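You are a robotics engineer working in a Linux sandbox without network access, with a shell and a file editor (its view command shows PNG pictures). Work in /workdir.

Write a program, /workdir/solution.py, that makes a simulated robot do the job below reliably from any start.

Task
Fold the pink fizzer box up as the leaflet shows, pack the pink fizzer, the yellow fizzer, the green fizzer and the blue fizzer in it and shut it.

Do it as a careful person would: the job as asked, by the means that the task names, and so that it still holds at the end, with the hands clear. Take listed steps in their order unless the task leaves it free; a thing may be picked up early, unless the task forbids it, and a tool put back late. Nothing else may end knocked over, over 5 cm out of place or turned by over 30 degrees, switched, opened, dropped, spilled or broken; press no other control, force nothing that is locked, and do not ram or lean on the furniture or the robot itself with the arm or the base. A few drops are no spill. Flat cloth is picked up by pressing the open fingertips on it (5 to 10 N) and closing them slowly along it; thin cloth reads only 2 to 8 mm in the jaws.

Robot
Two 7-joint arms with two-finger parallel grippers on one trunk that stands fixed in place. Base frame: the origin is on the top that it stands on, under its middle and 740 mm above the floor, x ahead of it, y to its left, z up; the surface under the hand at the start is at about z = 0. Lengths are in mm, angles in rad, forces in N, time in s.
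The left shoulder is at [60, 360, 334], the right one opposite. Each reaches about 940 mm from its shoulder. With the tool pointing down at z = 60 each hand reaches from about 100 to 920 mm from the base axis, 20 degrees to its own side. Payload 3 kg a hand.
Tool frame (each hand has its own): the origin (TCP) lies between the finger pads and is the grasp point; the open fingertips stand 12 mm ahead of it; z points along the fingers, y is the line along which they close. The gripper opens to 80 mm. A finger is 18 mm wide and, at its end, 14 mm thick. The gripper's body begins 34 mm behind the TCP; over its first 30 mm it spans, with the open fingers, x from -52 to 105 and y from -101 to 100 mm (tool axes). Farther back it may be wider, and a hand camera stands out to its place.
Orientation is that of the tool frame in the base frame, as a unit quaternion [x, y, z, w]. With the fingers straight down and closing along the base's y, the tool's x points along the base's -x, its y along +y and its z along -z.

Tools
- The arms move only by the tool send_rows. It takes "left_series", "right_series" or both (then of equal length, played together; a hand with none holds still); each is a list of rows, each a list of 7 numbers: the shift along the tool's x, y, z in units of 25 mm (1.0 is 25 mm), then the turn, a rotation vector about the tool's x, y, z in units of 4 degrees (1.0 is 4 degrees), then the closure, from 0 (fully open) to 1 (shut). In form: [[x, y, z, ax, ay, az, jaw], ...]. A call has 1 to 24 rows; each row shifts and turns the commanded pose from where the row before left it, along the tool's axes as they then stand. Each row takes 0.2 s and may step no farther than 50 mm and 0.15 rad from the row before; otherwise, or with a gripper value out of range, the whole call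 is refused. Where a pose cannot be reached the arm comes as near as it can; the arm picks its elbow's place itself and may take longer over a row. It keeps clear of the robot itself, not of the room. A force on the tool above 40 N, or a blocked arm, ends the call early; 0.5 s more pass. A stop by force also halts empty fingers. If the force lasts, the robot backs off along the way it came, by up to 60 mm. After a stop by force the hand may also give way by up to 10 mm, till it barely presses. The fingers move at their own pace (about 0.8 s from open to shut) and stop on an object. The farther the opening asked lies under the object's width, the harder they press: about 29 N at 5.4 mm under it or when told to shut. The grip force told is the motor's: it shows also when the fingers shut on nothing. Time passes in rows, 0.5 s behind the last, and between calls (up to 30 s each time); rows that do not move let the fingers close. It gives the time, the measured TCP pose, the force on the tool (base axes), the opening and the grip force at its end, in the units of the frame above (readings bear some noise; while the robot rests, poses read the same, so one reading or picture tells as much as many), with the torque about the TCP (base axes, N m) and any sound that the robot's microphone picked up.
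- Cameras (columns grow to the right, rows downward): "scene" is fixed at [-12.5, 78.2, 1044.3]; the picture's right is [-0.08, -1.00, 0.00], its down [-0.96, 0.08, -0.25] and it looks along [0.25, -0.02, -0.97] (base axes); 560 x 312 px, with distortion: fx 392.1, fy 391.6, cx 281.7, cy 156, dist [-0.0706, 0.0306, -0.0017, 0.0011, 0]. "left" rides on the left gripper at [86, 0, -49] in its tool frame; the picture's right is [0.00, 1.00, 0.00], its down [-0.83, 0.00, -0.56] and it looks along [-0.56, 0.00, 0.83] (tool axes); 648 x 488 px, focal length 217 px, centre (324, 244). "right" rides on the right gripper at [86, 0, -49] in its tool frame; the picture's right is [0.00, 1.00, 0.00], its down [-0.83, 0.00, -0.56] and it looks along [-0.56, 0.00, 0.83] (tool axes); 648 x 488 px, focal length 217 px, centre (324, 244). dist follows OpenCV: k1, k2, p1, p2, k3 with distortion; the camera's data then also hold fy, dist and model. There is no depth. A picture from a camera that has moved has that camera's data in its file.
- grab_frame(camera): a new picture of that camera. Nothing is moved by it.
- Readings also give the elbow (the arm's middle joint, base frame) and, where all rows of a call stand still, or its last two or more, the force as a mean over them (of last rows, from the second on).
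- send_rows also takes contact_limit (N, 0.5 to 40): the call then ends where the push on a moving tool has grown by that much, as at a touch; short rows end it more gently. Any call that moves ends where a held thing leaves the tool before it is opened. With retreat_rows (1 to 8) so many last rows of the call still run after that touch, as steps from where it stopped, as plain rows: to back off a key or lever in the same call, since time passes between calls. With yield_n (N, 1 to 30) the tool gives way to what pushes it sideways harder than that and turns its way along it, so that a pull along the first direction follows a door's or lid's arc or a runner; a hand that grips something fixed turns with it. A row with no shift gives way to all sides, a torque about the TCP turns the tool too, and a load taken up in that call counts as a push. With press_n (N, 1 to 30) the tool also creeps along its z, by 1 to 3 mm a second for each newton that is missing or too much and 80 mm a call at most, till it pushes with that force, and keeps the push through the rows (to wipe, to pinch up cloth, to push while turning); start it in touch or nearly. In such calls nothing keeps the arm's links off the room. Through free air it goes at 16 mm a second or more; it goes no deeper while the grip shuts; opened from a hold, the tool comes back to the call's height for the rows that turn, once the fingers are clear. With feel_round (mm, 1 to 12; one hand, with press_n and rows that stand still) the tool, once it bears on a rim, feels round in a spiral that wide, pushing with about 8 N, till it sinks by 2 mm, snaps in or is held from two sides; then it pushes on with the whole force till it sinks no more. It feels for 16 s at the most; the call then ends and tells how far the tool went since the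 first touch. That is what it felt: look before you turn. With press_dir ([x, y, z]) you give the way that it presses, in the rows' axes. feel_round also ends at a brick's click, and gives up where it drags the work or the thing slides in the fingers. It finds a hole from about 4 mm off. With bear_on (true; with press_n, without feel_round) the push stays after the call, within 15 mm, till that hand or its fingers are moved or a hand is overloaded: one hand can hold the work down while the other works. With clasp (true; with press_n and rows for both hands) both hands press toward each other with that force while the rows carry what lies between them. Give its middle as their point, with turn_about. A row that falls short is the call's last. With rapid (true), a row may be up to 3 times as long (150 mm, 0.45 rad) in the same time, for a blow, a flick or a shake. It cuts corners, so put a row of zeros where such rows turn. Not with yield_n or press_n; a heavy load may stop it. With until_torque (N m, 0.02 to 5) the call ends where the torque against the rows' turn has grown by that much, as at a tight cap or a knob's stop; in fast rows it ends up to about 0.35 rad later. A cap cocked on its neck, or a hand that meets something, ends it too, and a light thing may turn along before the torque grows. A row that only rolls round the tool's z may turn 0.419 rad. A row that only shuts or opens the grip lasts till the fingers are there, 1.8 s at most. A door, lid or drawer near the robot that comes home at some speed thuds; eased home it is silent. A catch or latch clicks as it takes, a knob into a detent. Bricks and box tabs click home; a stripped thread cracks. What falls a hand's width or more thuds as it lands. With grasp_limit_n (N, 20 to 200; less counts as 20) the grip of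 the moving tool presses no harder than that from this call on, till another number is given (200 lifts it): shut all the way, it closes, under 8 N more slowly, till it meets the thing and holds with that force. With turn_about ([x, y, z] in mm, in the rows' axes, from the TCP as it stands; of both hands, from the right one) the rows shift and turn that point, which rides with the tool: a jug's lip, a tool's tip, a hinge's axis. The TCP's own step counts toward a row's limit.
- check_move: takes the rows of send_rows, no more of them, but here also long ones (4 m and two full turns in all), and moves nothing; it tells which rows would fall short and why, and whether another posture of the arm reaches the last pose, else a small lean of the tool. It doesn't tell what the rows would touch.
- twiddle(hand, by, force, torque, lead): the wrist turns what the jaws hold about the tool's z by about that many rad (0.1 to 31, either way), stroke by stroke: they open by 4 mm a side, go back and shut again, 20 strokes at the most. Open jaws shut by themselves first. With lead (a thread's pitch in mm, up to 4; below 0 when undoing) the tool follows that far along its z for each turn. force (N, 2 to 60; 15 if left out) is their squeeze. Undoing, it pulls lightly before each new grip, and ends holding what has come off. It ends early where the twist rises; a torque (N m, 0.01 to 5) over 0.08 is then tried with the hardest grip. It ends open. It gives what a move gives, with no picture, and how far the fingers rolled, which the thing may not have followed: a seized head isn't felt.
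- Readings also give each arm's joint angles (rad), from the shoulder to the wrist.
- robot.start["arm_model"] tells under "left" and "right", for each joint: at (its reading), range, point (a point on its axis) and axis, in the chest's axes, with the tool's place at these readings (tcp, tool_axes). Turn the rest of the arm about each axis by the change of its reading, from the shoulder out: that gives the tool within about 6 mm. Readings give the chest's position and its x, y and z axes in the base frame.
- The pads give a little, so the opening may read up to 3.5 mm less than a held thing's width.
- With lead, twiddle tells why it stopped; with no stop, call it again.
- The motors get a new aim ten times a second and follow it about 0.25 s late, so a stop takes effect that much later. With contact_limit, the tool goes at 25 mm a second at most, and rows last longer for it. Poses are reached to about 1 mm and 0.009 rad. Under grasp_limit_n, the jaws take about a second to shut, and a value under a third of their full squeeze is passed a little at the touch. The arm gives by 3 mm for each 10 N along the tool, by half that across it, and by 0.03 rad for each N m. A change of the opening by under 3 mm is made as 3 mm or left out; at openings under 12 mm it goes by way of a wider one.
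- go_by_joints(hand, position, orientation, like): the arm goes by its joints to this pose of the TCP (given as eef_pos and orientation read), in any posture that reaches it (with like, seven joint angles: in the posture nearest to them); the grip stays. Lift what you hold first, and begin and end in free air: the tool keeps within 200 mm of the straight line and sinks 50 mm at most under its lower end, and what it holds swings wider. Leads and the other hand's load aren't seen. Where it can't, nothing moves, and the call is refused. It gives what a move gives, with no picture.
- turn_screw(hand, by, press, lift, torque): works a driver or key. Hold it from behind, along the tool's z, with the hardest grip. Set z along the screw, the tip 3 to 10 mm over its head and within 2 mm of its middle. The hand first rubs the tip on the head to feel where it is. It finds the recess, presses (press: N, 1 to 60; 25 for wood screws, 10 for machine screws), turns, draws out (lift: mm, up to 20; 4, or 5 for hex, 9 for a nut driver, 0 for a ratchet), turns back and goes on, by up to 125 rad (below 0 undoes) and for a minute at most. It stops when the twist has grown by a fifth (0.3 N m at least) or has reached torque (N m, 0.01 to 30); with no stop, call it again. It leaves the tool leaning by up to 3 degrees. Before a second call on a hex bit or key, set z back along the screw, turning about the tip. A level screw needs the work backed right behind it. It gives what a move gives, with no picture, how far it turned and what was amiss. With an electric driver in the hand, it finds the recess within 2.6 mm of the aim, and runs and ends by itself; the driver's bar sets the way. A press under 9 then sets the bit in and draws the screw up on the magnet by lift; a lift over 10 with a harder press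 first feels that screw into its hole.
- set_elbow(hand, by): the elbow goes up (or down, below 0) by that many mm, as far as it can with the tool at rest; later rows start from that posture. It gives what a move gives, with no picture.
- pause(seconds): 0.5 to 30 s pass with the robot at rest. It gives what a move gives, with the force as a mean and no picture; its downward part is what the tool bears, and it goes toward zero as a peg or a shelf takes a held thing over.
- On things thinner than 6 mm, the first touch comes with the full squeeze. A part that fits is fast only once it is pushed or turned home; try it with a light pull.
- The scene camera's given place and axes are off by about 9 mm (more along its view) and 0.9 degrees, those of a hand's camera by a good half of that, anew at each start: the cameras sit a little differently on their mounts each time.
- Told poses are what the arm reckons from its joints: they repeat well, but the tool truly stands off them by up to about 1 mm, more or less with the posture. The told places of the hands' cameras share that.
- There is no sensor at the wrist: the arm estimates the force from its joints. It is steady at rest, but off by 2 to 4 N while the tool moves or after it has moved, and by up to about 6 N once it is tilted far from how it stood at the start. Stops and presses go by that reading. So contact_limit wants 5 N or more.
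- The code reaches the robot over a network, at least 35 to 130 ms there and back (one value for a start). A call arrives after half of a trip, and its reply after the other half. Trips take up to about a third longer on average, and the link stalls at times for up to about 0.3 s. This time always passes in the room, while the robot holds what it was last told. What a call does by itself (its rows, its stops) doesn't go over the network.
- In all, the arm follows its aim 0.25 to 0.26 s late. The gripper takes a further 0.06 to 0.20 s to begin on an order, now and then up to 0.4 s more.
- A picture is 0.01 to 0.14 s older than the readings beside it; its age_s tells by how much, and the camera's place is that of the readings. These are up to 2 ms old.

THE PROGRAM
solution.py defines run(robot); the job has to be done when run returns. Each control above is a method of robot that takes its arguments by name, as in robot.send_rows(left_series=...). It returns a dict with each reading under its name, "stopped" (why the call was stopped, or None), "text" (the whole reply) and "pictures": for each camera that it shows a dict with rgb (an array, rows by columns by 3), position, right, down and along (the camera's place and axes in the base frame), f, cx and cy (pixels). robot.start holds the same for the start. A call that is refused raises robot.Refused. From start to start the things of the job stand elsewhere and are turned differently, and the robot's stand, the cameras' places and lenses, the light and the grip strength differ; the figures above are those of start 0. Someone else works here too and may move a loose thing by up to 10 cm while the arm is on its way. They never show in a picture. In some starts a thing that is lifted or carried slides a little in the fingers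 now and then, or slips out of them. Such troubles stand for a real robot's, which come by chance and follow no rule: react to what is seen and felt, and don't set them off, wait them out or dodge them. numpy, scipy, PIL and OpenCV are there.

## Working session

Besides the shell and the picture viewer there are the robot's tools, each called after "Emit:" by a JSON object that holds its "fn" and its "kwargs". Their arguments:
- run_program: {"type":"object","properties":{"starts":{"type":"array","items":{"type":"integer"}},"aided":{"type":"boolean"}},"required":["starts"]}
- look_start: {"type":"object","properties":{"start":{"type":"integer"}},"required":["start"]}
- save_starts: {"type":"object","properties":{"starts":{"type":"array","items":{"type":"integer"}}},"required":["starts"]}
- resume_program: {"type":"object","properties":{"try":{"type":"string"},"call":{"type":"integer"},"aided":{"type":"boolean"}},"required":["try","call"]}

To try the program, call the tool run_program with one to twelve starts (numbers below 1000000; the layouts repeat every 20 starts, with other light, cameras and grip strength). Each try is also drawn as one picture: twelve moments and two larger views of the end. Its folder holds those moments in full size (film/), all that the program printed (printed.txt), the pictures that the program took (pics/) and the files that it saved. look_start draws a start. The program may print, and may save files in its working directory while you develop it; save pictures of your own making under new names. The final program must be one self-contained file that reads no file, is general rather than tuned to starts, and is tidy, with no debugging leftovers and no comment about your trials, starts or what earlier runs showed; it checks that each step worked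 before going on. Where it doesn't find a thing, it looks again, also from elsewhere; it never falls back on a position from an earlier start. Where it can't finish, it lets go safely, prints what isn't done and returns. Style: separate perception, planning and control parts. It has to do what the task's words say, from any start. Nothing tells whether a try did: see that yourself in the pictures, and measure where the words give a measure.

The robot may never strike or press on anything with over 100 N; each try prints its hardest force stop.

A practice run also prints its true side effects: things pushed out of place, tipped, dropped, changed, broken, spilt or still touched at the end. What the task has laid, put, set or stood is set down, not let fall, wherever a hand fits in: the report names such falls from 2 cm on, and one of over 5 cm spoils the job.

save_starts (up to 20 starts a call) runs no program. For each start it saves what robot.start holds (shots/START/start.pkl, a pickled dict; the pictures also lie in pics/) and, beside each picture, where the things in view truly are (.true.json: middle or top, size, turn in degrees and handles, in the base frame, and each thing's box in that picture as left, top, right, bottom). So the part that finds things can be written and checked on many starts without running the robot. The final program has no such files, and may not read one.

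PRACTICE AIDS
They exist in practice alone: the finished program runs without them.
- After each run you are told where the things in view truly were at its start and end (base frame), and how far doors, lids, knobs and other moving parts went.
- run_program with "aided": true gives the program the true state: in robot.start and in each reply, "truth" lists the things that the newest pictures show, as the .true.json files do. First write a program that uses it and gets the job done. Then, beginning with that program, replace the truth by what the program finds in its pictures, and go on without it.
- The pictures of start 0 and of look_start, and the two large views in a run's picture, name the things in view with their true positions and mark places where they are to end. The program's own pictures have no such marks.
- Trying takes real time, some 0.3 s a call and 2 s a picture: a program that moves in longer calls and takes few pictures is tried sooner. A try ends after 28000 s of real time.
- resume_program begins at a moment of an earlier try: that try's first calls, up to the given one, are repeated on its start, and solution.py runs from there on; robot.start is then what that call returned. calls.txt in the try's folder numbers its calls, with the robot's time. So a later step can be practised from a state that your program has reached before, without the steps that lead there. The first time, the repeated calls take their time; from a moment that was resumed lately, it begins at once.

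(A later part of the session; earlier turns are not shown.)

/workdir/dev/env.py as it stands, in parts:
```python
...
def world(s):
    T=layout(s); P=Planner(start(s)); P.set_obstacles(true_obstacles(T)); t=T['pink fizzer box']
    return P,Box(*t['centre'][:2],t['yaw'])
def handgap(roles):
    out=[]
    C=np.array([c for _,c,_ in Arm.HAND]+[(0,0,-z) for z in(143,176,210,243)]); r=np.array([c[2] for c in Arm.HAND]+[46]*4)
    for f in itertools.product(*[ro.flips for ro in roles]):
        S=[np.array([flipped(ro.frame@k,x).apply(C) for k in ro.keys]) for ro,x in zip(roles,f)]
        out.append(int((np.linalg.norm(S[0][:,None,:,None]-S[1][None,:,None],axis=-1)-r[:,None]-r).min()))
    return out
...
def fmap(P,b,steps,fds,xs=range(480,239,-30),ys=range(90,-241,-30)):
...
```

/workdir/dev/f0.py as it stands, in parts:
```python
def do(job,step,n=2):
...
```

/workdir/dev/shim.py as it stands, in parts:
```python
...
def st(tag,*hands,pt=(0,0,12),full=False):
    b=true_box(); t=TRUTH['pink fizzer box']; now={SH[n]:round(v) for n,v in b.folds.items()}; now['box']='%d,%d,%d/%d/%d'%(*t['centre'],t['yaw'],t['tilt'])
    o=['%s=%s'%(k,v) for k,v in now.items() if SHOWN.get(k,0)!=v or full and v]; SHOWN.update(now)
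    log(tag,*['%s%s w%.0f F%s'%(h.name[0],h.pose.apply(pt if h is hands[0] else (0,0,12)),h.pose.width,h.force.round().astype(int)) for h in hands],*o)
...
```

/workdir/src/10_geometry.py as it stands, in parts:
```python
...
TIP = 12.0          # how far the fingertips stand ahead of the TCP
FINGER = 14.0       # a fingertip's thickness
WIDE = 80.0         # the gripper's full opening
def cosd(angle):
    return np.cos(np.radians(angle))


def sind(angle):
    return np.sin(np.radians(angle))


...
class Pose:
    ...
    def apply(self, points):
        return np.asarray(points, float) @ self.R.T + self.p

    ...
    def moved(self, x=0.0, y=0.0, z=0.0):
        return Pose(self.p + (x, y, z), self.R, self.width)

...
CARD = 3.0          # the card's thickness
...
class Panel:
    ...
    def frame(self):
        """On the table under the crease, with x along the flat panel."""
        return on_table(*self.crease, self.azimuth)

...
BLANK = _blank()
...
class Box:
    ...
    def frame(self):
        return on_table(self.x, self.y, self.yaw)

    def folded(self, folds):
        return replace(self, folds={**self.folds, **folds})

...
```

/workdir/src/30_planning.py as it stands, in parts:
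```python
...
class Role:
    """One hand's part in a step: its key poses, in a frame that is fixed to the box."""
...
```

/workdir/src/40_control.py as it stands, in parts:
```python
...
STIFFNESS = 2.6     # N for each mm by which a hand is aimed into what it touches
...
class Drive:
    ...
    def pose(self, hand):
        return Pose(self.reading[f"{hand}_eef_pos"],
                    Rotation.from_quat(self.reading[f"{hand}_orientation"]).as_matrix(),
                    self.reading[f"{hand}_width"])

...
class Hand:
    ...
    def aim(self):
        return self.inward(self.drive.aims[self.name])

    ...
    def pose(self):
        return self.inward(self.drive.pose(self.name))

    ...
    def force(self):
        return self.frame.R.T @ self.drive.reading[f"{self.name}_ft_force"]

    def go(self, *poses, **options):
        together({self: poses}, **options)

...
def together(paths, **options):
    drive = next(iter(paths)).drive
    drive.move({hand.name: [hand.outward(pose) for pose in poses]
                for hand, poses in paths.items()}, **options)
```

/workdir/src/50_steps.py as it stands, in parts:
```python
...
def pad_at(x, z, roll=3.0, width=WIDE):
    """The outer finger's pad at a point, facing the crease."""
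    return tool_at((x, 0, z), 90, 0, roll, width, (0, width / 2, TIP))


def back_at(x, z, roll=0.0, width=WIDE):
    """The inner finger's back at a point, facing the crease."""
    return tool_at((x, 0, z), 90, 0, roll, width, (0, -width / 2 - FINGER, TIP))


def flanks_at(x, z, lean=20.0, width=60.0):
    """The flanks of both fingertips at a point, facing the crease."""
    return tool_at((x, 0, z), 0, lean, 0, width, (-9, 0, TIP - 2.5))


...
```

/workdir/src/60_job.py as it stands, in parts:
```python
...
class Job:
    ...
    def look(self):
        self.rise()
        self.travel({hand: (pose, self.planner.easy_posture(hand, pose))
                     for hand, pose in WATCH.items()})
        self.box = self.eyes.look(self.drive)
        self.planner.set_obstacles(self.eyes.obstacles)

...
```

```bash
cd /workdir && cat src/40_control.py src/50_steps.py src/60_job.py
```

```text
# ======================================================================================
# Control: the two hands, driven by poses
# ======================================================================================

STIFFNESS = 2.6     # N for each mm by which a hand is aimed into what it touches


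class Halted(Trouble):
    """A move ended early."""


class Drive:
    """Turns poses in the base frame into the robot's calls and keeps its readings."""

    def __init__(self, robot):
        self.robot, self.reading, self.heard = robot, robot.start, ""
        self.aims = {hand: self.pose(hand) for hand in HANDS}

    def pose(self, hand):
        return Pose(self.reading[f"{hand}_eef_pos"],
                    Rotation.from_quat(self.reading[f"{hand}_orientation"]).as_matrix(),
                    self.reading[f"{hand}_width"])

    def postures(self):
        return {hand: np.array(self.reading[f"{hand}_joint angles"]) for hand in HANDS}

    def picture(self, camera):
        return self.robot.grab_frame(camera=camera)["pictures"][camera]

    def move(self, paths, step=40.0, **options):
        """Takes each hand through its poses, `step` mm a row; the hands keep in step."""
        rows = {hand: [] for hand in paths}
        for goals in zip(*paths.values()):
            legs = []
            for hand, goal in zip(paths, goals):
                aim = self.aims[hand]
                self.aims[hand] = goal.opened(aim.width if goal.width is None else goal.width)
                legs.append((hand, aim.R.T @ (goal.p - aim.p),
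                             Rotation.from_matrix(aim.R.T @ goal.R).as_rotvec()))
            count = int(np.ceil(max(max(np.linalg.norm(shift) / step,
                                        np.linalg.norm(spin) / 0.13, 1)
                                    for _, shift, spin in legs)))
            for hand, shift, spin in legs:
                closure = float(np.clip(1 - self.aims[hand].width / WIDE, 0, 1))
                for i in range(count):
                    ahead = Rotation.from_rotvec(-spin * i / count).apply(shift / count)
                    rows[hand].append([*(ahead / 25).tolist(),
                                       *(np.degrees(spin) / count / 4).tolist(), closure])
        for i in range(0, max(map(len, rows.values())), 24):
            self._call(self.robot.send_rows, **options,
                       **{f"{hand}_series": series[i:i + 24] for hand, series in rows.items()})

    def by_joints(self, hand, pose, posture):
        if abs(self.postures()[hand] - posture).max() > 0.02:
            self.aims[hand] = pose.opened(self.aims[hand].width)
            self._call(self.robot.go_by_joints, hand=hand, position=pose.p.tolist(),
                       orientation=Rotation.from_matrix(pose.R).as_quat().tolist(),
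                       like=posture.tolist())

    def _call(self, control, **arguments):
        try:
            self.reading = control(**arguments)
            self.heard += self.reading["text"]
            reason = self.reading["stopped"]
            if "out of reach" in self.reading["text"]:
                reason = "out of reach"
        except self.robot.Refused as refusal:
            reason = f"refused: {refusal}"
        if reason:
            for hand in HANDS:
                self.aims[hand] = self.pose(hand).opened(self.aims[hand].width)
            raise Halted(reason)


@dataclass(eq=False)
class Hand:
    """A hand as a step sees it: in the frame of its role, whichever side its camera is on."""

    drive: Drive
    name: str
    frame: Pose
    flip: bool = False

    def outward(self, pose):
        return flipped(self.frame @ pose, self.flip)

    def inward(self, pose):
        return flipped(self.frame.inverse() @ pose, self.flip)

    @property
    def aim(self):
        return self.inward(self.drive.aims[self.name])

    @property
    def pose(self):
        return self.inward(self.drive.pose(self.name))

    @property
    def force(self):
        return self.frame.R.T @ self.drive.reading[f"{self.name}_ft_force"]

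    def go(self, *poses, **options):
        together({self: poses}, **options)

    def grip(self, width):
        self.go(self.aim.opened(width))

    def press(self, pose, force):
        """Comes down to a pose in touch and bears on it."""
        self.go(pose.moved(z=14), step=25)
        self.go(pose.moved(z=-force / STIFFNESS), step=3)


def together(paths, **options):
    drive = next(iter(paths)).drive
    drive.move({hand.name: [hand.outward(pose) for pose in poses]
                for hand, poses in paths.items()}, **options)


# ======================================================================================
# The steps. Each tells whether it is done, gives the hands' roles and plays them.
# Poses are in the frame of a crease: x along the flat panel, z up.
# ======================================================================================

def pad_at(x, z, roll=3.0, width=WIDE):
    """The outer finger's pad at a point, facing the crease."""
    return tool_at((x, 0, z), 90, 0, roll, width, (0, width / 2, TIP))


def back_at(x, z, roll=0.0, width=WIDE):
    """The inner finger's back at a point, facing the crease."""
    return tool_at((x, 0, z), 90, 0, roll, width, (0, -width / 2 - FINGER, TIP))


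def flanks_at(x, z, lean=20.0, width=60.0):
    """The flanks of both fingertips at a point, facing the crease."""
    return tool_at((x, 0, z), 0, lean, 0, width, (-9, 0, TIP - 2.5))


def tips_on(x, y, camera=90.0, pitch=0.0):
    """Both open fingertips on the flat card."""
    return tool_at((x, y, CARD + 5.5 * abs(sind(pitch))), camera, pitch, 0, WIDE)


class Shove:
    """Slides the flat blank along a way of poses, with one pad against a spot of its edge."""

    title = "shoving the blank to where the arms have room"

    def __init__(self, spot, way):
        self.stroke = [pose @ spot @ pad_at(0, 1.0) for pose in way]
        self.spot = spot

    def roles(self, box):
        return [Role(Pose(), [self.spot @ pad_at(8, 14), self.stroke[len(self.stroke) // 2],
                              self.stroke[-1]])]

    def play(self, box, hand):
        hand.go(self.spot @ pad_at(8, 14), step=25)
        hand.go(self.spot @ pad_at(6, 1.0), step=3)
        hand.go(*self.stroke, step=7)
        st('  shoved', hand)  # DEV
        hand.go(self.stroke[-1] @ Pose((0, 5, -2)))


class StartCrease:
    """Bends a flat panel up a little, while the other hand stops the opposite edge.

    Nothing fits under a flat panel. So one pad is pushed hard against its edge and draws
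    it up by friction, and the hand rolls about its other finger, which keeps the rest down.
    """

    PUSH, BEAR, ANGLE = 26.0, 5.0, 48.0

    def __init__(self, name, opposite):
        self.name, self.opposite = name, opposite
        self.length = BLANK[name].length
        self.title = f"starting the crease of the {name}"

    def done(self, box):
        return box.folds[self.name] > 15

    def pad(self, angle, reach=0.0, level=0.0):
        """The pad at the edge of the panel when that is bent by `angle`."""
        rise = self.length * sind(angle) + min(2.0, angle / 3) - CARD
        roll = max(-2.0, -np.degrees(rise / (WIDE + FINGER)))
        return pad_at((self.length + reach) * cosd(angle),
                      level + (self.length + 0.35 * reach) * sind(angle) + min(2.0, angle / 6), roll)

    def roles(self, box):
        panel, opposite, fold = BLANK[self.name], BLANK[self.opposite], box.folds[self.opposite]
        edge = opposite.length * (cosd(fold) + 0.38 * sind(fold)) + 2
        span = np.linalg.norm(panel.frame.p - opposite.frame.p) + self.length + edge
        width = np.clip(2 * (267 - span), 16, WIDE)
        return [Role(panel.frame, [pad_at(self.length + 10, 14), self.pad(self.ANGLE)]),
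                Role(opposite.frame, [back_at(edge + 6, 14, -1, width), back_at(edge, 0, -1, width)])]

    def play(self, box, worker, stop):
        above, place = self.roles(box)[1].keys
        for _ in range(3):
            together({worker: [pad_at(self.length + 14, 14)], stop: [above.moved(x=10)]}, step=20)
            with suppress(Halted):
                stop.go(place.moved(x=14, z=1.5), place.moved(z=1), place.moved(z=-1.5), step=3)
                self.stroke(worker, box.folds[self.name] < 5)
                break
        st('  stop', stop)  # DEV
        worker.go(pad_at(self.length + 10, 0.6 * self.length), step=5)
        stop.go(above, step=8)

    def stroke(self, hand, flat):
        hand.go(pad_at(self.length + 8, 4), pad_at(self.length + 7, -1.5), step=3)
        level = hand.pose.apply((0, WIDE / 2, TIP))[2]
        reach = -8.0
        for _ in range(6):
            hand.go(pad_at(self.length + reach, level - self.BEAR / STIFFNESS), step=1.5)
            if hand.force[0] > self.PUSH - 3 or not flat:
                break
            reach -= min(8.0, 2 * (self.PUSH - hand.force[0]) / STIFFNESS)
            level -= 0.7 * (self.BEAR - hand.force[2]) / STIFFNESS
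        st('  push', hand, pt=(0, 40, 12))  # DEV
        for part in np.array_split(np.linspace(0, self.ANGLE, int(0.7 * self.length)), 4):  # DEV
            hand.go(*[self.pad(angle, reach, level) for angle in part])
            st('  up%d' % part[-1], hand, pt=(0, 40, 12))  # DEV


class FoldPair:
    """Folds two opposite panels far over, one against the other, so that they stay up."""

    def __init__(self, kind):
        self.names = [f"{word} {kind}" for word in HANDS]
        self.title = f"folding the {kind}s up"

    def done(self, box):
        return all(box.folds[name] > 60 for name in self.names)

    def roles(self, box):
        length = BLANK[self.names[0]].length
        keys = [flanks_at(length + 10, 26), flanks_at(length + 8, 10), flanks_at(6.5, 12),
                flanks_at(2.5, 0.6 * length), flanks_at(-0.575 * length, 0.585 * length)]
        return [Role(BLANK[name].frame, keys) for name in self.names]

    def play(self, box, *hands):
        above, *stroke = self.roles(box)[0].keys
        together({hand: [above] for hand in hands}, step=25)
        for key in stroke:  # DEV
            together({hand: [key] for hand in hands}, step=3.5); st('  fold', *hands, pt=(-9, 0, 9.5))  # DEV
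        together({hand: [stroke[-2].moved(x=16)] for hand in hands}, step=5)


# ======================================================================================
# The job
# ======================================================================================

class Job:
    def __init__(self, robot):
        self.drive = Drive(robot)
        self.planner = Planner(robot.start)
        self.eyes = Eyes(robot.start)
        self.box = None

    def travel(self, goals):
        for move in self.planner.route(self.drive.postures(), goals):
            self.drive.by_joints(*move)

    def rise(self):
        """Takes the hands straight up out of the box, then apart to the travel height."""
        low = {hand: aim for hand, aim in self.drive.aims.items() if aim.p[2] < TRAVEL_HEIGHT - 15}
        if low:
            self.drive.move({hand: [aim.raised_to(80)] for hand, aim in low.items()}, step=25)
            with suppress(Halted):
                self.drive.move({hand: [entry_over(hand, aim).opened(WIDE)]
                                 for hand, aim in low.items()})

    def look(self):
        self.rise()
        self.travel({hand: (pose, self.planner.easy_posture(hand, pose))
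                     for hand, pose in WATCH.items()})
        self.box = self.eyes.look(self.drive)
        self.planner.set_obstacles(self.eyes.obstacles)

    def enter(self, roles):
        """Brings the hands over the first poses of their roles."""
        cast = self.planner.cast(self.box.frame, roles)
        if not cast:
            raise Trouble("the arms have no room for it")
        self.travel({course.hand: (course.entry, course.postures) for course in cast})
        hands = [Hand(self.drive, course.hand, self.box.frame @ role.frame, course.flip)
                 for course, role in zip(cast, roles)]
        together({hand: [role.keys[0].raised_to(90)] for hand, role in zip(hands, roles)})
        return hands
```

```bash
cd /workdir && cat dev/shim.py dev/f0.py dev/env.py dev/mk dev/lg; ls -t dev | head -5; cat dev/ops2.py
```

```text
# ---------------------------------------------------------------- development only
import pickle, time, traceback
np.set_printoptions(precision=1,suppress=True,linewidth=200)
LOG=open('log.txt','w')
def log(*a): print(*a,file=LOG,flush=True)
SH={'left side':'Ls','right side':'Rs','left front ear':'LFe','right front ear':'RFe','left back ear':'LBe','right back ear':'RBe','front wall':'fw','wall top':'wt','inner wall':'iw','back wall':'bw','lid':'lid','left lid wing':'Lw','right lid wing':'Rw','lid flap':'fl'}
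NC=[0]; TRUTH={}; LOOKS=[]; SHOWN={}
def note(r):
    for t in r.get('truth',[]): TRUTH[t['name']]=t
def true_box():
    t=TRUTH['pink fizzer box']
    return Box(*t['centre'][:2],t['yaw'],{n:TRUTH.get('pink fizzer box '+n,{}).get('now',0.) for n in CREASES})
def true_obstacles(T):
    P=[np.array([(730,y,z) for y in range(-700,700,25) for z in range(0,600,25)],float)]
    for n,t in T.items():
        if n.startswith('pink fizzer box') or 'size' not in t: continue
        a,b,h=t['size']; F=on_table(*t['centre'][:2],t['yaw']); h=t['foot_top_z'][1]
        X,Y=[v.ravel() for v in np.meshgrid(np.linspace(-a/2,a/2,int(a/15)+2),np.linspace(-b/2,b/2,41 if h>200 else int(b/15)+2))]
        P.append(F.apply(np.c_[X,Y,h*(1-abs(Y)/(b/2)) if h>200 else h+0*X]))
    return np.vstack(P)
def st(tag,*hands,pt=(0,0,12),full=False):
    b=true_box(); t=TRUTH['pink fizzer box']; now={SH[n]:round(v) for n,v in b.folds.items()}; now['box']='%d,%d,%d/%d/%d'%(*t['centre'],t['yaw'],t['tilt'])
    o=['%s=%s'%(k,v) for k,v in now.items() if SHOWN.get(k,0)!=v or full and v]; SHOWN.update(now)
    log(tag,*['%s%s w%.0f F%s'%(h.name[0],h.pose.apply(pt if h is hands[0] else (0,0,12)),h.pose.width,h.force.round().astype(int)) for h in hands],*o)
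_call=Drive._call
def call(s,control,**kw):
    NC[0]+=1
    try: _call(s,control,**kw)
    except Halted as e: log('   HALT',str(e)[:90]); raise
    finally:
        note(s.reading)
        for l in s.reading.get('text','').split('\n'):
            if not l.startswith(('left_','right_','chest','time_s','left joints','right joints','stops so','stopped in')): log('   !',l[:90])
Drive._call=call
def picture(s,c):
    NC[0]+=1; r=s.robot.grab_frame(camera=c); note(r); return r['pictures'][c]
Drive.picture=picture
class TrueEyes:
    def __init__(s,start): note(start)
    def look(s,drive):
        pics={c:{k:v for k,v in drive.picture(c).items() if k!='rgb'} for c in HANDS}
        LOOKS.append(dict(pics=pics,truth=dict(TRUTH),reading={k:v for k,v in drive.reading.items() if k not in('pictures','truth','text')})); pickle.dump(LOOKS,open('looks.pkl','wb'))
        s.obstacles=true_obstacles(TRUTH); st('look t=%.0f n=%d'%(drive.reading['time_s'],NC[0]),full=True)
        return true_box()
if 'Eyes' not in globals(): Eyes=TrueEyes
def jq(job):
    q=job.drive.postures(); A=job.planner.arms; S={h:A[h].spheres(q[h]) for h in HANDS}
    log('   gap %.0f'%arm_gaps(*S.values()),*['%s m%.2f room %.0f'%(h[0],A[h].margin(q[h]),job.planner.clearance(S[h])) for h in HANDS])
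def do(job,step,n=2):
    for i in range(n):
        if step.done(job.box): return True
        log('==',step.title); t=time.time()
        try:
            hands=job.enter(step.roles(job.box)); log('   cast',[(h.name,h.flip) for h in hands]); jq(job)
            step.play(job.box,*hands)
        except Trouble as e: log('   TROUBLE',str(e)[:40])
        job.look()
    return step.done(job.box)
import glob,sys,os,pickle
os.chdir('/workdir'); sys.path.insert(0,'dev')
exec(compile(''.join(open(f).read() for f in sorted(glob.glob('src/[1-6]*.py')))+open('dev/shim.py').read().replace("open('log.txt','w')","sys.stdout"),'solution.py','exec'))
from lay import layout
def start(s): return pickle.load(open(f'shots/{s}/start.pkl','rb'))
def world(s):
    T=layout(s); P=Planner(start(s)); P.set_obstacles(true_obstacles(T)); t=T['pink fizzer box']
    return P,Box(*t['centre'][:2],t['yaw'])
def handgap(roles):
    out=[]
    C=np.array([c for _,c,_ in Arm.HAND]+[(0,0,-z) for z in(143,176,210,243)]); r=np.array([c[2] for c in Arm.HAND]+[46]*4)
    for f in itertools.product(*[ro.flips for ro in roles]):
        S=[np.array([flipped(ro.frame@k,x).apply(C) for k in ro.keys]) for ro,x in zip(roles,f)]
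        out.append(int((np.linalg.norm(S[0][:,None,:,None]-S[1][None,:,None],axis=-1)-r[:,None]-r).min()))
    return out
def desc(c):
    if not c: return '--'
    return '%s%d%d/%d'%(c[0].hand[0],c[0].flip,c[1].flip,arm_gaps(c[0].spheres[1:],c[1].spheres[1:]).min())
def why(P,hand,flip,keys):
    arm=P.arms[hand]; entry=keys[0]
    if entry.p[2]<TRAVEL_HEIGHT: entry=entry.raised_to(TRAVEL_HEIGHT).moved(y=25*OWN_SIDE[hand])
    c=P.course(hand,flip,keys)
    if c: return 'ok%d'%len(c.merit)
    poses=[flipped(p,flip) for p in [entry]+keys]; q=arm.postures(poses[0],90)
    if not len(q): return 'reach'
    q=q[(abs(q[:,0]-.8)<1.7)&(abs(q[:,2])<1.3)&(abs(q[:,4])<1.75)]
    if not len(q): return 'odd'
    def lim(q): return 'q%d'%(1+np.minimum(q-arm.limits[:,0],arm.limits[:,1]-q)[arm.margin(q).argmax()].argmin())
    if arm.margin(q).max()<.25: return lim(q)
    q=q[arm.margin(q)>.25]
    for i,p in enumerate(poses):
        q=arm.nearest(p,q)
        if q is None: return 'reach%d'%i
        if arm.margin(q).max()<.1: return lim(q)+'@%d'%i
        q=q[arm.margin(q)>.1]; S=arm.spheres(q); c=P.clearance(S)
        if c.max()<8:
            S=S[c.argmax()]; d,j=P.obstacles.query(S); k=(d-Arm.RADII).argmin(); return 'room@%d:s%d%s'%(i,k,P.obstacles.data[j[k]].astype(int))
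        q=q[c>8]
    return '?'
def explain(P,b,roles): return ' ; '.join(' '.join(why(P,h,f,[b.frame@r.frame@k for k in r.keys]) for h in r.hands for f in r.flips) for r in roles)
def outline(b):
    pl=b.placements(); out=[]
    for n,p in BLANK.items():
        o=p.outline; o=np.vstack([np.linspace(a,c,4) for a,c in zip(o,np.roll(o,1,0))]); out.append(pl[n].apply(np.c_[o,np.full(len(o),1.5)]))
    return np.vstack(out)
def free(P,b):
    o=outline(b); return min(P.obstacles.query(o)[0].min(),np.hypot(o[:,0]-60,abs(o[:,1])-360).min()-95)
def fmap(P,b,steps,fds,xs=range(480,239,-30),ys=range(90,-241,-30)):
    for x in xs:
        row=[]
        for fd in fds:
            o=''
            for y in ys:
                c=replace(b,x=x,y=y,yaw=fd+90)
                o+='.' if free(P,c)<12 else '%x'%sum(2**i for i,s in enumerate(steps) if P.cast(c.frame,s.roles(c)))
            row.append(o)
        print(x,*row)
cat src/[1-6]*.py dev/shim.py dev/f0.py dev/$1.py > solution.py; python3 -m py_compile solution.py
cut -c1-220 $(ls -d runs/* | tail -1)/log.txt
shim.py
f1.py
t.py
env.py
f0.py
class Stop(Exception): pass
def V(o): return np.array([*o,0.])
def gst(b,h,tag,side=1):
    w=b.last[h+'_width']; b.st('%s w%.1f g%.1f'%(tag,w,b.last[h+'_gripper_force']),h,(0,side*w/2,12))
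def hover(b,h,pose,w,z=110):
    up(b,h,z); b.go(h,[(np.array([*pose[0][:2],z]),pose[1],w)])
def stand(b,h,pose,P):
    p,R=pose; b.go(h,[(p+12*Z,R)],step=20); b.go(h,[(p-Z*P/K,R)],step=3,soft=True)
def crack2(b,h,side,o,az,L,N=27,top=48,Fz=5,w=80,step=1.2,follow=0,tries=4):
    u=U(az); A=(0,side*w/2,12); roll=np.degrees(3.3/(w+14)); E=lambda x,z,t=0:epose(o,az,side,w,roll-follow*t,x,z); d=0
    for attempt in range(tries):
        b.go(h,[(b.aim(h)[0]+u*12+Z*3,b.aim(h)[1])]*(attempt>0)+[E(L+d+10,12),E(L+d+5,4)],step=15)
        if not b.go(h,[E(L+d+4,-1.5)],step=2,soft=True): continue
        z0=b.local(h,A)[2]-Fz/K; x=L+d-7
        if not b.go(h,[E(x,z0)],step=2,soft=True): continue
        b.st('touch',h,A,1)
        for i in range(5):
            x-=(N-b.F(h)@u)/2; z0-=(Fz-b.F(h)[2])/K*.7
            if not b.go(h,[E(x,z0)],step=1.5,soft=True) or b.F(h)@u>N-3: break
        if b.last['stopped']: continue
        b.st('push',h,A,1); z0+=Fz/K
        d=(b.local(h,A)-V(o))@u-L; r=x-d
        ok=b.go(h,[E(d+L*cs(t)-(L-r),z0+L*sn(t),t) for t in np.linspace(-1,top,int(top*L/57.3/step)+1)],soft=True); b.st('top',h,A,1)
        if ok and b.F(h)@u>3: break
    b.go(h,[E(L+d+3,L*sn(top)*.4),E(L+d+12,L*sn(top)*.4)],step=5); b.st('released',h,A)
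def sweep(o,az,L,cam,inset=9,lean=20):
    """cross-wise push: pose for panel angle a"""
    u=U(az); s=1 if cam=='out' else -1
    def P(a):
        ln=np.interp(a,[10,35,110,147],[8,lean,lean,5]); R=ori(az+90-90*s,ln*s); d=min(inset,max(0,L*sn(a)-6))
        if a+ln<90: x,z=L*cs(a)+1.5*sn(a)-d*sn(ln),1.5+L*sn(a)-1.5*cs(a)-d*cs(ln)
        else: x,z=(L-d)*cs(a)+1.5*sn(a),1.5+(L-d)*sn(a)-1.5*cs(a)
        return at(V(o)+u*x+Z*max(z,6.5),R,(-9*s,0,9.5))
    return P
def push(b,h,P,az,a0,a1,L=43.5,marks=(45,90,120,135),pre=4):
    u=U(az); p,R=P(a0); b.go(h,[(p+u*10+14*Z,R)],step=20); b.go(h,[(p+u*8,R),(p-u*pre,R)],step=4); t0=a0
    for a in [x for x in marks if a0<x<a1]+[a1]:
        n=int((a-t0)*L/57.3/4)+1
        b.go(h,[(P(t)[0]-u*np.interp(t,[30,60],[pre,1]),P(t)[1]) for t in np.linspace(t0,a,n+1)[1:]],soft=True); b.st('a%g'%a,h,both=1); t0=a
    b.go(h,[P(t) for t in np.linspace(a1,.7*(a1-18)-8,8)]); b.shift(h,Z*30+u*8); b.st('free',h)
def jhover(b,h,pose,w,z=110):
    up(b,h,z); p,R=W(b,(np.array([*pose[0][:2],z]),pose[1])); joint_to(b,h,p,R,natural(h,p,R)); b.jaw[h]=1-w/80
def ear(b,h,sx,sy,cam,lean=10,top=132,side=76,r=38,z=20):
    """closed fingertips sweep an ear inward"""
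    R=ori(cam,lean); pts=np.array([R@[x,y,-8] for x in(-9,9) for y in(-17,17)]); way=[]
    for a in np.arange(-15,top+1,7.):
        o=np.array([sx*(81.5+38*cs(side+np.interp(a,[0,20,60,135],[0,6,4,-5]))),sy*70.7,0]); e=np.array([-sx*sn(a),sy*cs(a),0]); n=np.array([sx*cs(a),sy*sn(a),0])
        way.append((o+e*r+n*(1.5-(pts@n).min())+Z*(z+12),R,0))
    b.go(h,[(way[0][0]+Z*45,R,0)],step=25); b.go(h,way[:1],step=15); b.go(h,way[1:],soft=True); b.st('ear',h)
    b.go(h,way[-1:-12:-2]+[(way[-11][0]+Z*45,R)],step=15); b.st('  free',h)
def fresh(b,*names):
    for c in('scene','right','left'):
        b.look(c); got=[SH.get(t['name'][16:],t['name']) for t in b.truth]
        if all(n in got for n in names+('pink fizzer box',)): break
    b.frame()
def front(b,h,g,side,x=-20):
    o=(x,-74); az=-90; u=U(az)
    def P(y,z,roll,w,back=14): return (*at((x,y,z),ori(az+90*side,0,side*roll),(0,-side*(w/2+back),12)),w)
    a0=ang(b,'fw'); way=[]
    for a in np.arange(a0-3,100,3.):
        r=np.interp(a,[a0,60],[20,24]); w=np.interp(a,[45,85],[0,45]); d=min(10,92*sn(a)-13)
        way.append(P(-74-92*cs(a)-1.5,1.5+92*sn(a)-d,r,w))
    p,R,w=way[0]; b.go(h,[(p+u*15+Z*45,R,0)],step=25); b.go(h,[(p+u*15+Z*12,R,0)],step=15); b.go(h,[(p+u*12,R),(p,R)],step=4)
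    n=len(way)//3
    for part in(way[:n],way[n:2*n],way[2*n:]): b.go(h,part,soft=True); b.st('raise',h,both=1)
    for part in([20,25,30,35,40,45,50],[55,60,65,70]):
        b.go(h,[P(-74+40*sn(t)-1.5*cs(t)-2,44.5+40*cs(t)+1.5*sn(t),24,45) for t in part],soft=True); b.st('over%d'%part[-1],h,both=1)
    b.go(h,[P(-46,z,24,45,0) for z in(52,49,46)],step=3,soft=True); b.st('flat',h,both=1); jq(b)
def tuck(b,h,side,x=-20):
    az=-90
    def P(y,z,roll,w,back=14): return (*at((x,y,z),ori(az+90*side,0,side*roll),(0,-side*(w/2+back),12)),w)
    for part in([0,10,20],[30,40],[50,60],[70,80],[90]):
        way=[]
        for f in part:
            y,z=-67+24*cs(f)+1.5*sn(f),44.5-24*sn(f)+1.5*cs(f); r=np.interp(f,[0,60],[22,0]); way.append(P(y,z,r,(y+76)/cs(r),0))
        b.go(h,way,step=2.5,ang=.04,soft=True); gst(b,h,'tuck%d'%f,side)
    b.grip(h,0); gst(b,h,'shut',side)
```

```bash
cd /workdir && python3 - <<'E'
s=open('src/50_steps.py').read()
i=s.index('class StartCrease')
s=s[:i]+'''class FoldAgainstStop:
    """Folds an outer panel far over, while the other hand stops the blank's opposite edge.

    Nothing fits under a flat panel. So a pad is first pushed hard against its edge and
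    draws it up by friction, while the other finger keeps the rest down. That leaves the
    edge high enough for the pad to get behind it and to take it round the crease.
    """

    PUSH, BEAR, PRISE = 28.0, 4.0, 36.0

    def __init__(self, name, opposite):
        self.name, self.opposite = name, opposite
        self.length = BLANK[name].length
        self.title = f"folding the {name} up"

    def done(self, box):
        return box.folds[self.name] > 62

    def prising(self, angle, reach=0.0, level=0.0):
        """The pad against the cut edge of the panel when that is bent by `angle`."""
        rise = self.length * sind(angle)
        roll = max(-6.0, -np.degrees((rise - CARD - 1.5) / (WIDE + FINGER)))
        return pad_at(self.length * cosd(angle) + reach, level + rise, roll)

    def folding(self, angle):
        """The pad behind the panel's edge; it is aimed deeper by what the arms give."""
        roll = np.interp(angle, (70, 135), (5, 20))
        give = np.interp(angle, (25, 50, 135), (18, 10, 7))
        slope = min(90 - roll, 90) if angle < 90 - roll else angle
        x = self.length * cosd(angle) + CARD / 2 * sind(angle) - 9 * cosd(slope)
        z = self.length * sind(angle) + CARD / 2 * (1 - cosd(angle)) - 9 * sind(slope)
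        return pad_at(x - give, max(z, 2.5), roll, 40)

    def roles(self, box):
        panel, opposite = BLANK[self.name], BLANK[self.opposite]
        if box.folds[self.opposite] > 45:
            place = flanks_at(4, 3.2)
        else:
            span = np.linalg.norm(panel.frame.p - opposite.frame.p) + self.length + opposite.length
            place = back_at(opposite.length + 2, 0, -1, np.clip(2 * (275 - span), 16, WIDE))
        return [Role(panel.frame, [pad_at(self.length + 12, 14), self.prising(self.PRISE),
                                   self.folding(90), self.folding(135)]),
                Role(opposite.frame, [place.moved(x=14, z=14), place])]

    def play(self, box, worker, stop):
        above, place = self.roles(box)[1].keys
        together({worker: [pad_at(self.length + 12, 14)], stop: [above]}, step=20)
        stop.go(place.moved(x=12, z=1.5), place.moved(z=1), place.moved(z=-1.5), step=3)
        if box.folds[self.name] < 5:
            self.prise(worker)
        start = max(box.folds[self.name], 12)
        worker.go(self.folding(start).moved(x=28, z=6), self.folding(start).moved(x=26), step=4)
        for part in np.array_split(np.linspace(start, 135, 28), 6):  # DEV
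            worker.go(*[self.folding(angle) for angle in part], step=4)
            st('  fold%d' % part[-1], worker, stop, pt=(0, 20, 12))  # DEV
        worker.go(worker.aim.moved(x=12, z=30), step=6)
        stop.go(above, step=8)

    def prise(self, hand):
        hand.go(pad_at(self.length + 8, 4), pad_at(self.length + 7, -1.5), step=3)
        level = hand.pose.apply((0, WIDE / 2, TIP))[2]
        reach = -8.0
        for _ in range(6):
            hand.go(pad_at(self.length + reach, level - self.BEAR / STIFFNESS), step=1.5)
            if hand.force[0] > self.PUSH - 3:
                break
            reach -= min(8.0, 2 * (self.PUSH - hand.force[0]) / STIFFNESS)
            level -= 0.7 * (self.BEAR - hand.force[2]) / STIFFNESS
        st('  push %.0f %.1f' % (reach, level), hand, pt=(0, 40, 12))  # DEV
        for part in np.array_split(np.linspace(0, self.PRISE, 15), 3):  # DEV
            hand.go(*[self.prising(angle, reach, level) for angle in part])
            st('  up%d' % part[-1], hand, pt=(0, 40, 12))  # DEV
        hand.go(pad_at(self.length + 10, 0.5 * self.length), step=5)
        st('  prised', hand, pt=(0, 40, 12))  # DEV


'''
open('src/50_steps.py','w').write(s)
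E
cat dev/f1.py; cat > dev/t.py <<'E'
from env import *
P,b=world(13)
A=FoldAgainstStop('right side','left side'); B=FoldAgainstStop('left side','right side')
class W:
    def __init__(s,st,f): s.st,s.f=st,f
    def roles(s,b): return s.st.roles(b.folded(s.f))
A2=W(A,{'left side':75}); B2=W(B,{'right side':75})
print(handgap(A.roles(b)),handgap(A2.roles(b)))
C=FoldAgainstStop('right lid wing','left lid wing'); print(handgap(C.roles(b)),handgap(W(C,{'left lid wing':75}).roles(b)))
t=time.time(); fmap(P,b,[A,B,A2,B2],[60,80,100,120,140],xs=range(420,239,-30)); print(time.time()-t)
E
python3 dev/t.py
```

```text
def run(robot):
    job=Job(robot); job.look()
    for s in[StartCrease('right side','left side'),StartCrease('left side','right side'),FoldPair('side')]:
        if not do(job,s): break
[25, 25, 25, 25] [25, -26, 25, -26]
[15, 15, 15, 15] [8, -43, 8, -43]
420 ......ffffaa .......fffff ........eeee .....088088e 00...000667f
390 .....fffef7f ......ffffae ......edffee ....000888ee ....00022633
360 ......f..... .....dfef7ff 000046f7faff ...000042266 ....00026677
330 66477f...... 0065dddfffff 00006777ffff 8a2202266667 ..5000066575
300 26657....... 20555d...... 88004477ffff c46466266667 ..5000044455
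270 6264........ 44100....... 400005577ff. d54462677767 .5000026544.
240 .504........ 5500........ 00000555.... 00040576777. 00000206650.
44.730108976364136
```

```bash
cd /workdir && cat > dev/f1.py <<'E'
def run(robot):
    job=Job(robot); job.look()
    for s in[FoldAgainstStop('right side','left side'),FoldAgainstStop('left side','right side')]:
        if not do(job,s): break
E
sh dev/mk f1
```

```text
(no output)
```

Emit:
{"fn": "resume_program", "kwargs": {"try": "052_start13", "call": 19, "aided": true}}

```text
start 13: the program ran to its end; ended at 144 s after 67 calls; force stops 3, the hardest at 42 N; side effects: none; picture: runs/054_start13/film.png
truly, at the start (base frame, mm): pink fizzer box middle [327.0, -59.0, 2.0], turned 171.0 degrees; pink fizzer middle [332.0, 333.0, 13.0], turned 94.0 degrees; pink fizzer box inside top [327.0, -61.0, 3.0], turned 171.0 degrees; yellow fizzer middle [327.0, 409.0, 13.0], turned 94.0 degrees; green fizzer middle [256.0, 328.0, 13.0], turned 94.0 degrees; blue fizzer middle [251.0, 404.0, 13.0], turned 94.0 degrees; fizzer box leaflet middle [599.0, 249.0, 133.0], turned -88.0 degrees; pink fizzer box left front ear middle [443.0, 22.0, 2.0], turned to -0.0 degrees (shut 90.0, open 0.0); pink fizzer box left side middle [429.0, -75.0, 2.0], turned to 0.0 degrees (shut 90.0, open 0.0); pink fizzer box inner wall middle [349.0, 84.0, 2.0], turned to 0.0 degrees (shut 90.0, open 0.0); pink fizzer box wall top middle [345.0, 60.0, 2.0], turned to -0.0 degrees (shut 90.0, open 0.0); pink fizzer box front wall middle [341.0, 35.0, 2.0], turned to -0.0 degrees (shut 90.0, open 0.0); fizzer tray middle [292.0, 368.0, 6.0], turned 94.0 degrees; pink fizzer box left back ear middle [414.0, -169.0,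 2.0], turned to 0.0 degrees (shut 90.0, open 0.0); pink fizzer box right front ear middle [240.0, 53.0, 2.0], turned to -0.0 degrees (shut 90.0, open 0.0); pink fizzer box back wall middle [312.0, -154.0, 2.0], turned to -0.0 degrees (shut 90.0, open 0.0)
truly, at the end (base frame, mm): pink fizzer box middle [356.0, -181.0, 2.0], turned 171.0 degrees; pink fizzer middle [332.0, 333.0, 13.0], turned 94.0 degrees; pink fizzer box inside top [355.0, -183.0, 3.0], turned 171.0 degrees; green fizzer middle [256.0, 328.0, 13.0], turned 94.0 degrees; pink fizzer box left side middle [457.0, -198.0, 5.0], turned to 8.2 degrees (shut 90.0, open 0.0); pink fizzer box left back ear middle [441.0, -292.0, 5.0], turned to -0.0 degrees (shut 90.0, open 0.0); pink fizzer box back wall middle [340.0, -276.0, 2.0], turned to -0.0 degrees (shut 90.0, open 0.0); pink fizzer box left front ear middle [473.0, -102.0, 5.0], turned to 0.1 degrees (shut 90.0, open 0.0); pink fizzer box front wall middle [371.0, -87.0, 2.0], turned to 0.3 degrees (shut 90.0, open 0.0); pink fizzer box right side middle [256.0, -164.0, 10.0], turned to 22.5 degrees (shut 90.0, open 0.0); pink fizzer box right back ear middle [240.0, -258.0, 10.0], turned to 0.3 degrees (shut 90.0, open 0.0); pink fizzer box wall top middle [376.0, -62.0, 2.0], turned to -0.0 degrees (shut 90.0, open 0.0); pink fizzer box lid middle [325.0, -365.0, 2.0], turned to -0.0 degrees (shut 90.0, open 0.0); pink fizzer box inner wall middle [380.0, -38.0, 2.0], turned to 0.0 degrees (shut 90.0, open 0.0); pink fizzer box left lid wing middle [416.0, -383.0, 2.0], turned to 0.0 degrees (shut 90.0, open 0.0); pink fizzer box right front ear middle [272.0, -68.0, 10.0], turned to 0.5 degrees (shut 90.0, open 0.0)
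truly, parts that move: pink fizzer box left front ear turns from 90 (shut) to 0 (open) degrees: -0 at the start, -0 to 0.2 on the way, 0.1 at the end; pink fizzer box left side turns from 90 (shut) to 0 (open) degrees: 0 at the start, 0 to 11.7 on the way, 8.2 at the end; pink fizzer box inner wall turns from 90 (shut) to 0 (open) degrees: 0 at the start, 0 to 0 on the way, 0 at the end; pink fizzer box wall top turns from 90 (shut) to 0 (open) degrees: -0 at the start, -0 to -0 on the way, -0 at the end; pink fizzer box front wall turns from 90 (shut) to 0 (open) degrees: -0 at the start, -0 to 0.4 on the way, 0.3 at the end; pink fizzer box left back ear turns from 90 (shut) to 0 (open) degrees: 0 at the start, 0 to 0 on the way, -0 at the end; pink fizzer box right front ear turns from 90 (shut) to 0 (open) degrees: -0 at the start, -0 to 0.5 on the way, 0.5 at the end; pink fizzer box back wall turns from 90 (shut) to 0 (open) degrees: -0 at the start, -0 to 1.8 on the way, -0 at the end
```

```bash
cd /workdir && sh dev/lg
```

```text
look t=29 n=3 box=310,-165,2/171/0
== folding the right side up
   cast [('left', True), ('right', True)]
   gap 57 l m0.77 room inf r m0.35 room inf
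  push -29 0.8 l[27.   0.9  0.5] w80 F[27  0  3] box=325,-169,2/171/0
  up10 l[25.5  0.5  7.3] w80 F[28  0  1] Rs=9 box=326,-169,2/170/0
  up23 l[22.6  0.7 18.4] w80 F[27 -1  6] Rs=24
  up36 l[14.5  0.8 30.8] w80 F[19 -1 11] Rs=44
   HALT stopped in row 2 (left hand): the force on the tool passed its limit at 40 N (the readings
   TROUBLE stopped in row 2 (left hand): the force 
look t=63 n=23 Rs=17 box=316,-168,2/171/0
== folding the right side up
   cast [('left', True), ('right', True)]
   gap 59 l m0.80 room inf r m0.39 room inf
  fold34 l[25.4  0.8 16.9] w41 F[ 9  2 -1] r[88.9 -0.9  0.9] w49 F[10  0  4] Rs=36 box=324,-171,2/171/0
  fold56 l[17.3  0.1 28.7] w41 F[7 0 0] r[88.9 -0.8  1. ] w49 F[10  0  4] Rs=52 Ls=1 box=324,-171,3/171/1
  fold78 l[ 2.1 -0.  35.3] w40 F[6 0 0] r[88.4 -0.7  0.9] w49 F[8 0 5] Rs=76 box=324,-170,2/171/1
  fold100 l[-10.4   0.4  36. ] w40 F[ 5  2 -1] r[88.2 -0.9  1. ] w49 F[ 8 -1  5] Rs=97 Ls=0 box=323,-171,2/171/0
  fold117 l[-20.5   0.2  32.6] w40 F[2 0 0] r[88.2 -0.9  1. ] w49 F[8 0 5] Rs=115
  fold135 l[-29.3   0.1  27.6] w40 F[3 0 0] r[88.  -0.9  1. ] w49 F[8 0 4] Rs=133
look t=96 n=43 Rs=67 box=321,-170,2/171/0
== folding the left side up
   cast [('right', True), ('left', False)]
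   gap 78 l m0.29 room 78 r m0.36 room inf
   HALT stopped in row 11 (left hand): the force on the tool passed its limit at 40 N (the reading
   TROUBLE stopped in row 11 (left hand): the force
look t=118 n=54 Rs=51 box=344,-176,2/170/0
== folding the left side up
   cast [('right', True), ('left', False)]
   gap 84 l m0.47 room 83 r m0.45 room inf
   HALT stopped in row 10 (right hand): the force on the tool passed its limit at 42 N (the readin
   TROUBLE stopped in row 10 (right hand): the forc
look t=144 n=67 Rs=22 Rw=1 Ls=8 box=356,-181,2/171/0
```

```bash
cd /workdir && python3 - <<'E'
s=open('src/50_steps.py').read()
s=s.replace("28.0, 4.0, 36.0","28.0, 4.0, 32.0")
a=s.index("    def roles(self, box):\n        panel, opposite"); b=s.index("    def prise(self")
s=s[:a]+'''    def roles(self, box):
        panel, opposite, fold = BLANK[self.name], BLANK[self.opposite], box.folds[self.opposite]
        if fold > 35:
            place = flanks_at(4, 3.2)
            above = flanks_at(opposite.length * cosd(min(fold, 70)) + 14, 16)
        else:
            span = np.linalg.norm(panel.frame.p - opposite.frame.p) + self.length + opposite.length
            edge = opposite.length * (cosd(fold) + 0.38 * sind(fold))
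            place = back_at(edge + 2, 0, -1, np.clip(2 * (275 - span), 16, WIDE))
            above = place.moved(x=14, z=14)
        return [Role(panel.frame, [pad_at(self.length + 12, 14), self.prising(self.PRISE),
                                   self.folding(90), self.folding(135)]),
                Role(opposite.frame, [above, place])]

    def play(self, box, worker, stop):
        above, place = self.roles(box)[1].keys
        together({worker: [pad_at(self.length + 12, 14)], stop: [above]}, step=20)
        stop.go(place.moved(x=12, z=1.5), place.moved(z=1), place.moved(z=-1.5), step=3)
        if box.folds[self.name] < 5:
            with suppress(Halted):
                self.prise(worker)
            stop.go(place.moved(z=-1.5), step=3)
        start = max(box.folds[self.name], 12)
        worker.go(self.folding(start).moved(x=30, z=12), self.folding(start).moved(x=26), step=4)
        for part in np.array_split(np.linspace(start, 137, 28), 3):  # DEV
            worker.go(*[self.folding(angle) for angle in part], step=4)
            st('  fold%d' % part[-1], worker, stop, pt=(0, 20, 12))  # DEV
        worker.go(*[self.folding(angle) for angle in range(130, 70, -7)])
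        stop.go(above, step=8)

'''+s[b:]
s=s.replace("hand.go(pad_at(self.length + 10, 0.5 * self.length), step=5)","hand.go(hand.aim.moved(x=8 - reach, z=12), step=4)")
open('src/50_steps.py','w').write(s)
E
sh dev/mk f1
```

```text
(no output)
```

Emit:
{"fn": "resume_program", "kwargs": {"try": "052_start13", "call": 19, "aided": true}}

```text
start 13: the program ran to its end; ended at 122 s after 52 calls; force stops 2, the hardest at 40 N; side effects: none; picture: runs/055_start13/film.png
truly, at the start (base frame, mm): pink fizzer box middle [327.0, -59.0, 2.0], turned 171.0 degrees; pink fizzer middle [332.0, 333.0, 13.0], turned 94.0 degrees; pink fizzer box inside top [327.0, -61.0, 3.0], turned 171.0 degrees; yellow fizzer middle [327.0, 409.0, 13.0], turned 94.0 degrees; green fizzer middle [256.0, 328.0, 13.0], turned 94.0 degrees; blue fizzer middle [251.0, 404.0, 13.0], turned 94.0 degrees; fizzer box leaflet middle [599.0, 249.0, 133.0], turned -88.0 degrees; pink fizzer box left front ear middle [443.0, 22.0, 2.0], turned to -0.0 degrees (shut 90.0, open 0.0); pink fizzer box left side middle [429.0, -75.0, 2.0], turned to 0.0 degrees (shut 90.0, open 0.0); pink fizzer box inner wall middle [349.0, 84.0, 2.0], turned to 0.0 degrees (shut 90.0, open 0.0); pink fizzer box wall top middle [345.0, 60.0, 2.0], turned to -0.0 degrees (shut 90.0, open 0.0); pink fizzer box front wall middle [341.0, 35.0, 2.0], turned to -0.0 degrees (shut 90.0, open 0.0); fizzer tray middle [292.0, 368.0, 6.0], turned 94.0 degrees; pink fizzer box left back ear middle [414.0, -169.0, 2.0], turned to 0.0 degrees (shut 90.0, open 0.0); pink fizzer box right front ear middle [240.0, 53.0, 2.0], turned to -0.0 degrees (shut 90.0, open 0.0); pink fizzer box back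 wall middle [312.0, -154.0, 2.0], turned to -0.0 degrees (shut 90.0, open 0.0)
truly, at the end (base frame, mm): pink fizzer box middle [323.0, -170.0, 2.0], turned 170.0 degrees; pink fizzer middle [332.0, 333.0, 13.0], turned 94.0 degrees; pink fizzer box inside top [323.0, -171.0, 3.0], turned 170.0 degrees; green fizzer middle [256.0, 328.0, 13.0], turned 94.0 degrees; pink fizzer box left side middle [425.0, -187.0, 2.0], turned to 0.0 degrees (shut 90.0, open 0.0); pink fizzer box left back ear middle [408.0, -281.0, 2.0], turned to 0.1 degrees (shut 90.0, open 0.0); pink fizzer box back wall middle [307.0, -264.0, 2.0], turned to -0.0 degrees (shut 90.0, open 0.0); pink fizzer box left front ear middle [442.0, -91.0, 2.0], turned to 0.0 degrees (shut 90.0, open 0.0); pink fizzer box right side middle [235.0, -154.0, 22.0], turned to 68.1 degrees (shut 90.0, open 0.0); pink fizzer box inner wall middle [348.0, -27.0, 2.0], turned to -0.0 degrees (shut 90.0, open 0.0); pink fizzer box front wall middle [340.0, -75.0, 2.0], turned to 0.0 degrees (shut 90.0, open 0.0); pink fizzer box right back ear middle [219.0, -248.0, 21.0], turned to -0.1 degrees (shut 90.0, open 0.0); pink fizzer box left lid wing middle [383.0, -372.0, 2.0], turned to 0.0 degrees (shut 90.0, open 0.0); pink fizzer box lid middle [291.0, -353.0, 2.0], turned to 0.0 degrees (shut 90.0, open 0.0); pink fizzer box wall top middle [344.0, -51.0, 2.0], turned to -0.0 degrees (shut 90.0, open 0.0); pink fizzer box right front ear middle [252.0, -58.0, 21.0], turned to -0.1 degrees (shut 90.0, open 0.0)
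truly, parts that move: pink fizzer box left front ear turns from 90 (shut) to 0 (open) degrees: -0 at the start, -0 to -0 on the way, 0 at the end; pink fizzer box left side turns from 90 (shut) to 0 (open) degrees: 0 at the start, -0.1 to 0.1 on the way, 0 at the end; pink fizzer box inner wall turns from 90 (shut) to 0 (open) degrees: 0 at the start, 0 to 0 on the way, -0 at the end; pink fizzer box wall top turns from 90 (shut) to 0 (open) degrees: -0 at the start, -0 to -0 on the way, -0 at the end; pink fizzer box front wall turns from 90 (shut) to 0 (open) degrees: -0 at the start, -0 to 0.1 on the way, 0 at the end; pink fizzer box left back ear turns from 90 (shut) to 0 (open) degrees: 0 at the start, 0 to 0.1 on the way, 0.1 at the end; pink fizzer box right front ear turns from 90 (shut) to 0 (open) degrees: -0 at the start, -0.1 to 0.1 on the way, -0.1 at the end; pink fizzer box back wall turns from 90 (shut) to 0 (open) degrees: -0 at the start, -0 to -0 on the way, -0 at the end
```

```bash
cd /workdir && sh dev/lg
```

```text
look t=29 n=3 box=310,-165,2/171/0
== folding the right side up
   cast [('left', True), ('right', True)]
   gap 58 l m0.77 room inf r m0.35 room inf
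  push -28 1.2 l[27.8  0.9  0.5] w80 F[27 -1  4] box=325,-169,2/170/0
  up9 l[25.7  0.2  6.8] w80 F[27  0  1] Rs=8 box=326,-169,2/170/0
  up20 l[23.4  0.8 16. ] w80 F[26 -2  3] Rs=21
  up32 l[18.   0.7 26.5] w80 F[22 -1  9] Rs=37
  prised l[44.4 -0.4 36.3] w80 F[ 1  0 -2] Rs=13 box=315,-169,2/171/0
  fold53 l[19.2  0.7 26.5] w41 F[ 6 -1 -2] r[89.1 -0.7  1.1] w48 F[10  0  4] Rs=49 box=319,-170,2/172/0
  fold95 l[-8.7 -0.4 35.9] w40 F[ 4  2 -1] r[87.6 -0.6  0.9] w49 F[7 0 3] Rs=95 box=317,-169,2/171/0
  fold137 l[-29.7   0.2  27.5] w40 F[ 2 -2  1] r[87.2 -0.5  0.9] w49 F[6 0 3] Rs=134 box=316,-169,2/172/0
look t=80 n=30 Rs=68 box=322,-170,2/170/0
== folding the left side up
   cast [('right', True), ('left', False)]
   gap 87 l m0.62 room 32 r m0.36 room inf
   HALT stopped in row 10 (left hand): the force on the tool passed its limit at 40 N (the reading
   TROUBLE stopped in row 10 (left hand): the force
look t=101 n=41 Rs=68 box=323,-170,2/170/0
== folding the left side up
   cast [('right', True), ('left', False)]
   gap 87 l m0.62 room 32 r m0.36 room inf
   HALT stopped in row 9 (left hand): the force on the tool passed its limit at 40 N (the readings
   TROUBLE stopped in row 9 (left hand): the force 
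look t=122 n=52 Rs=68 box=323,-170,2/170/0
```

```bash
cd /workdir && python3 - <<'E'
s=open('src/50_steps.py').read()
s=s.replace("place = flanks_at(4, 3.2)","place = flanks_at(4, 6.2)")
s=s.replace("def flanks_at(x, z, lean=20.0","def flanks_at(x, z, lean=14.0")
s=s.replace("""        self.length = BLANK[name].length
        self.title = f"folding""","""        self.length = BLANK[name].length
        self.width = min(WIDE, self.length + 36.5)
        self.title = f"folding""")
s=s.replace("(rise - CARD - 1.5) / (WIDE + FINGER)","(rise - CARD - 1.5) / (self.width + FINGER)").replace("level + rise, roll)","level + rise, roll, self.width)")
a=s.index("    def prise(self")
s=s[:a]+'''    def prise(self, hand):
        hand.go(self.prising(0, 8, 4), self.prising(0, 7, -1.5), step=3)
        level = hand.pose.apply((0, self.width / 2, TIP))[2]
        reach = -14.0
        for _ in range(6):
            hand.go(self.prising(0, reach, level - self.BEAR / STIFFNESS), step=1.5)
            if hand.force[0] > self.PUSH - 3:
                break
            reach -= min(8.0, 2 * (self.PUSH - hand.force[0]) / STIFFNESS)
            level -= 0.7 * (self.BEAR - hand.force[2]) / STIFFNESS
        st('  push %.0f %.1f' % (reach, level), hand, pt=(0, self.width / 2, 12))  # DEV
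        hand.go(*[self.prising(angle, reach, level) for angle in np.linspace(0, self.PRISE, 15)])
        st('  up', hand, pt=(0, self.width / 2, 12))  # DEV
        hand.go(hand.aim.moved(x=8 - reach, z=12), step=4)
        st('  prised', hand, pt=(0, self.width / 2, 12))  # DEV


'''
s=s.replace('''        for part in np.array_split(np.linspace(start, 137, 28), 3):  # DEV
            worker.go(*[self.folding(angle) for angle in part], step=4)
            st('  fold%d' % part[-1], worker, stop, pt=(0, 20, 12))  # DEV
''','''        worker.go(*[self.folding(angle) for angle in np.linspace(start, 137, 20)], step=6)
        st('  fold', worker, stop, pt=(0, 20, 12))  # DEV
''')
open('src/50_steps.py','w').write(s)
E
sh dev/mk f1; sed -n 45,52p runs/055_start13/calls.txt | cut -c1-100
```

```text
45 74.9 s send_rows
46 76.9 s go_by_joints
47 79.8 s go_by_joints
48 79.8 s grab_frame
49 79.9 s grab_frame
50 82.4 s go_by_joints
51 86.3 s go_by_joints
52 88.2 s send_rows
```

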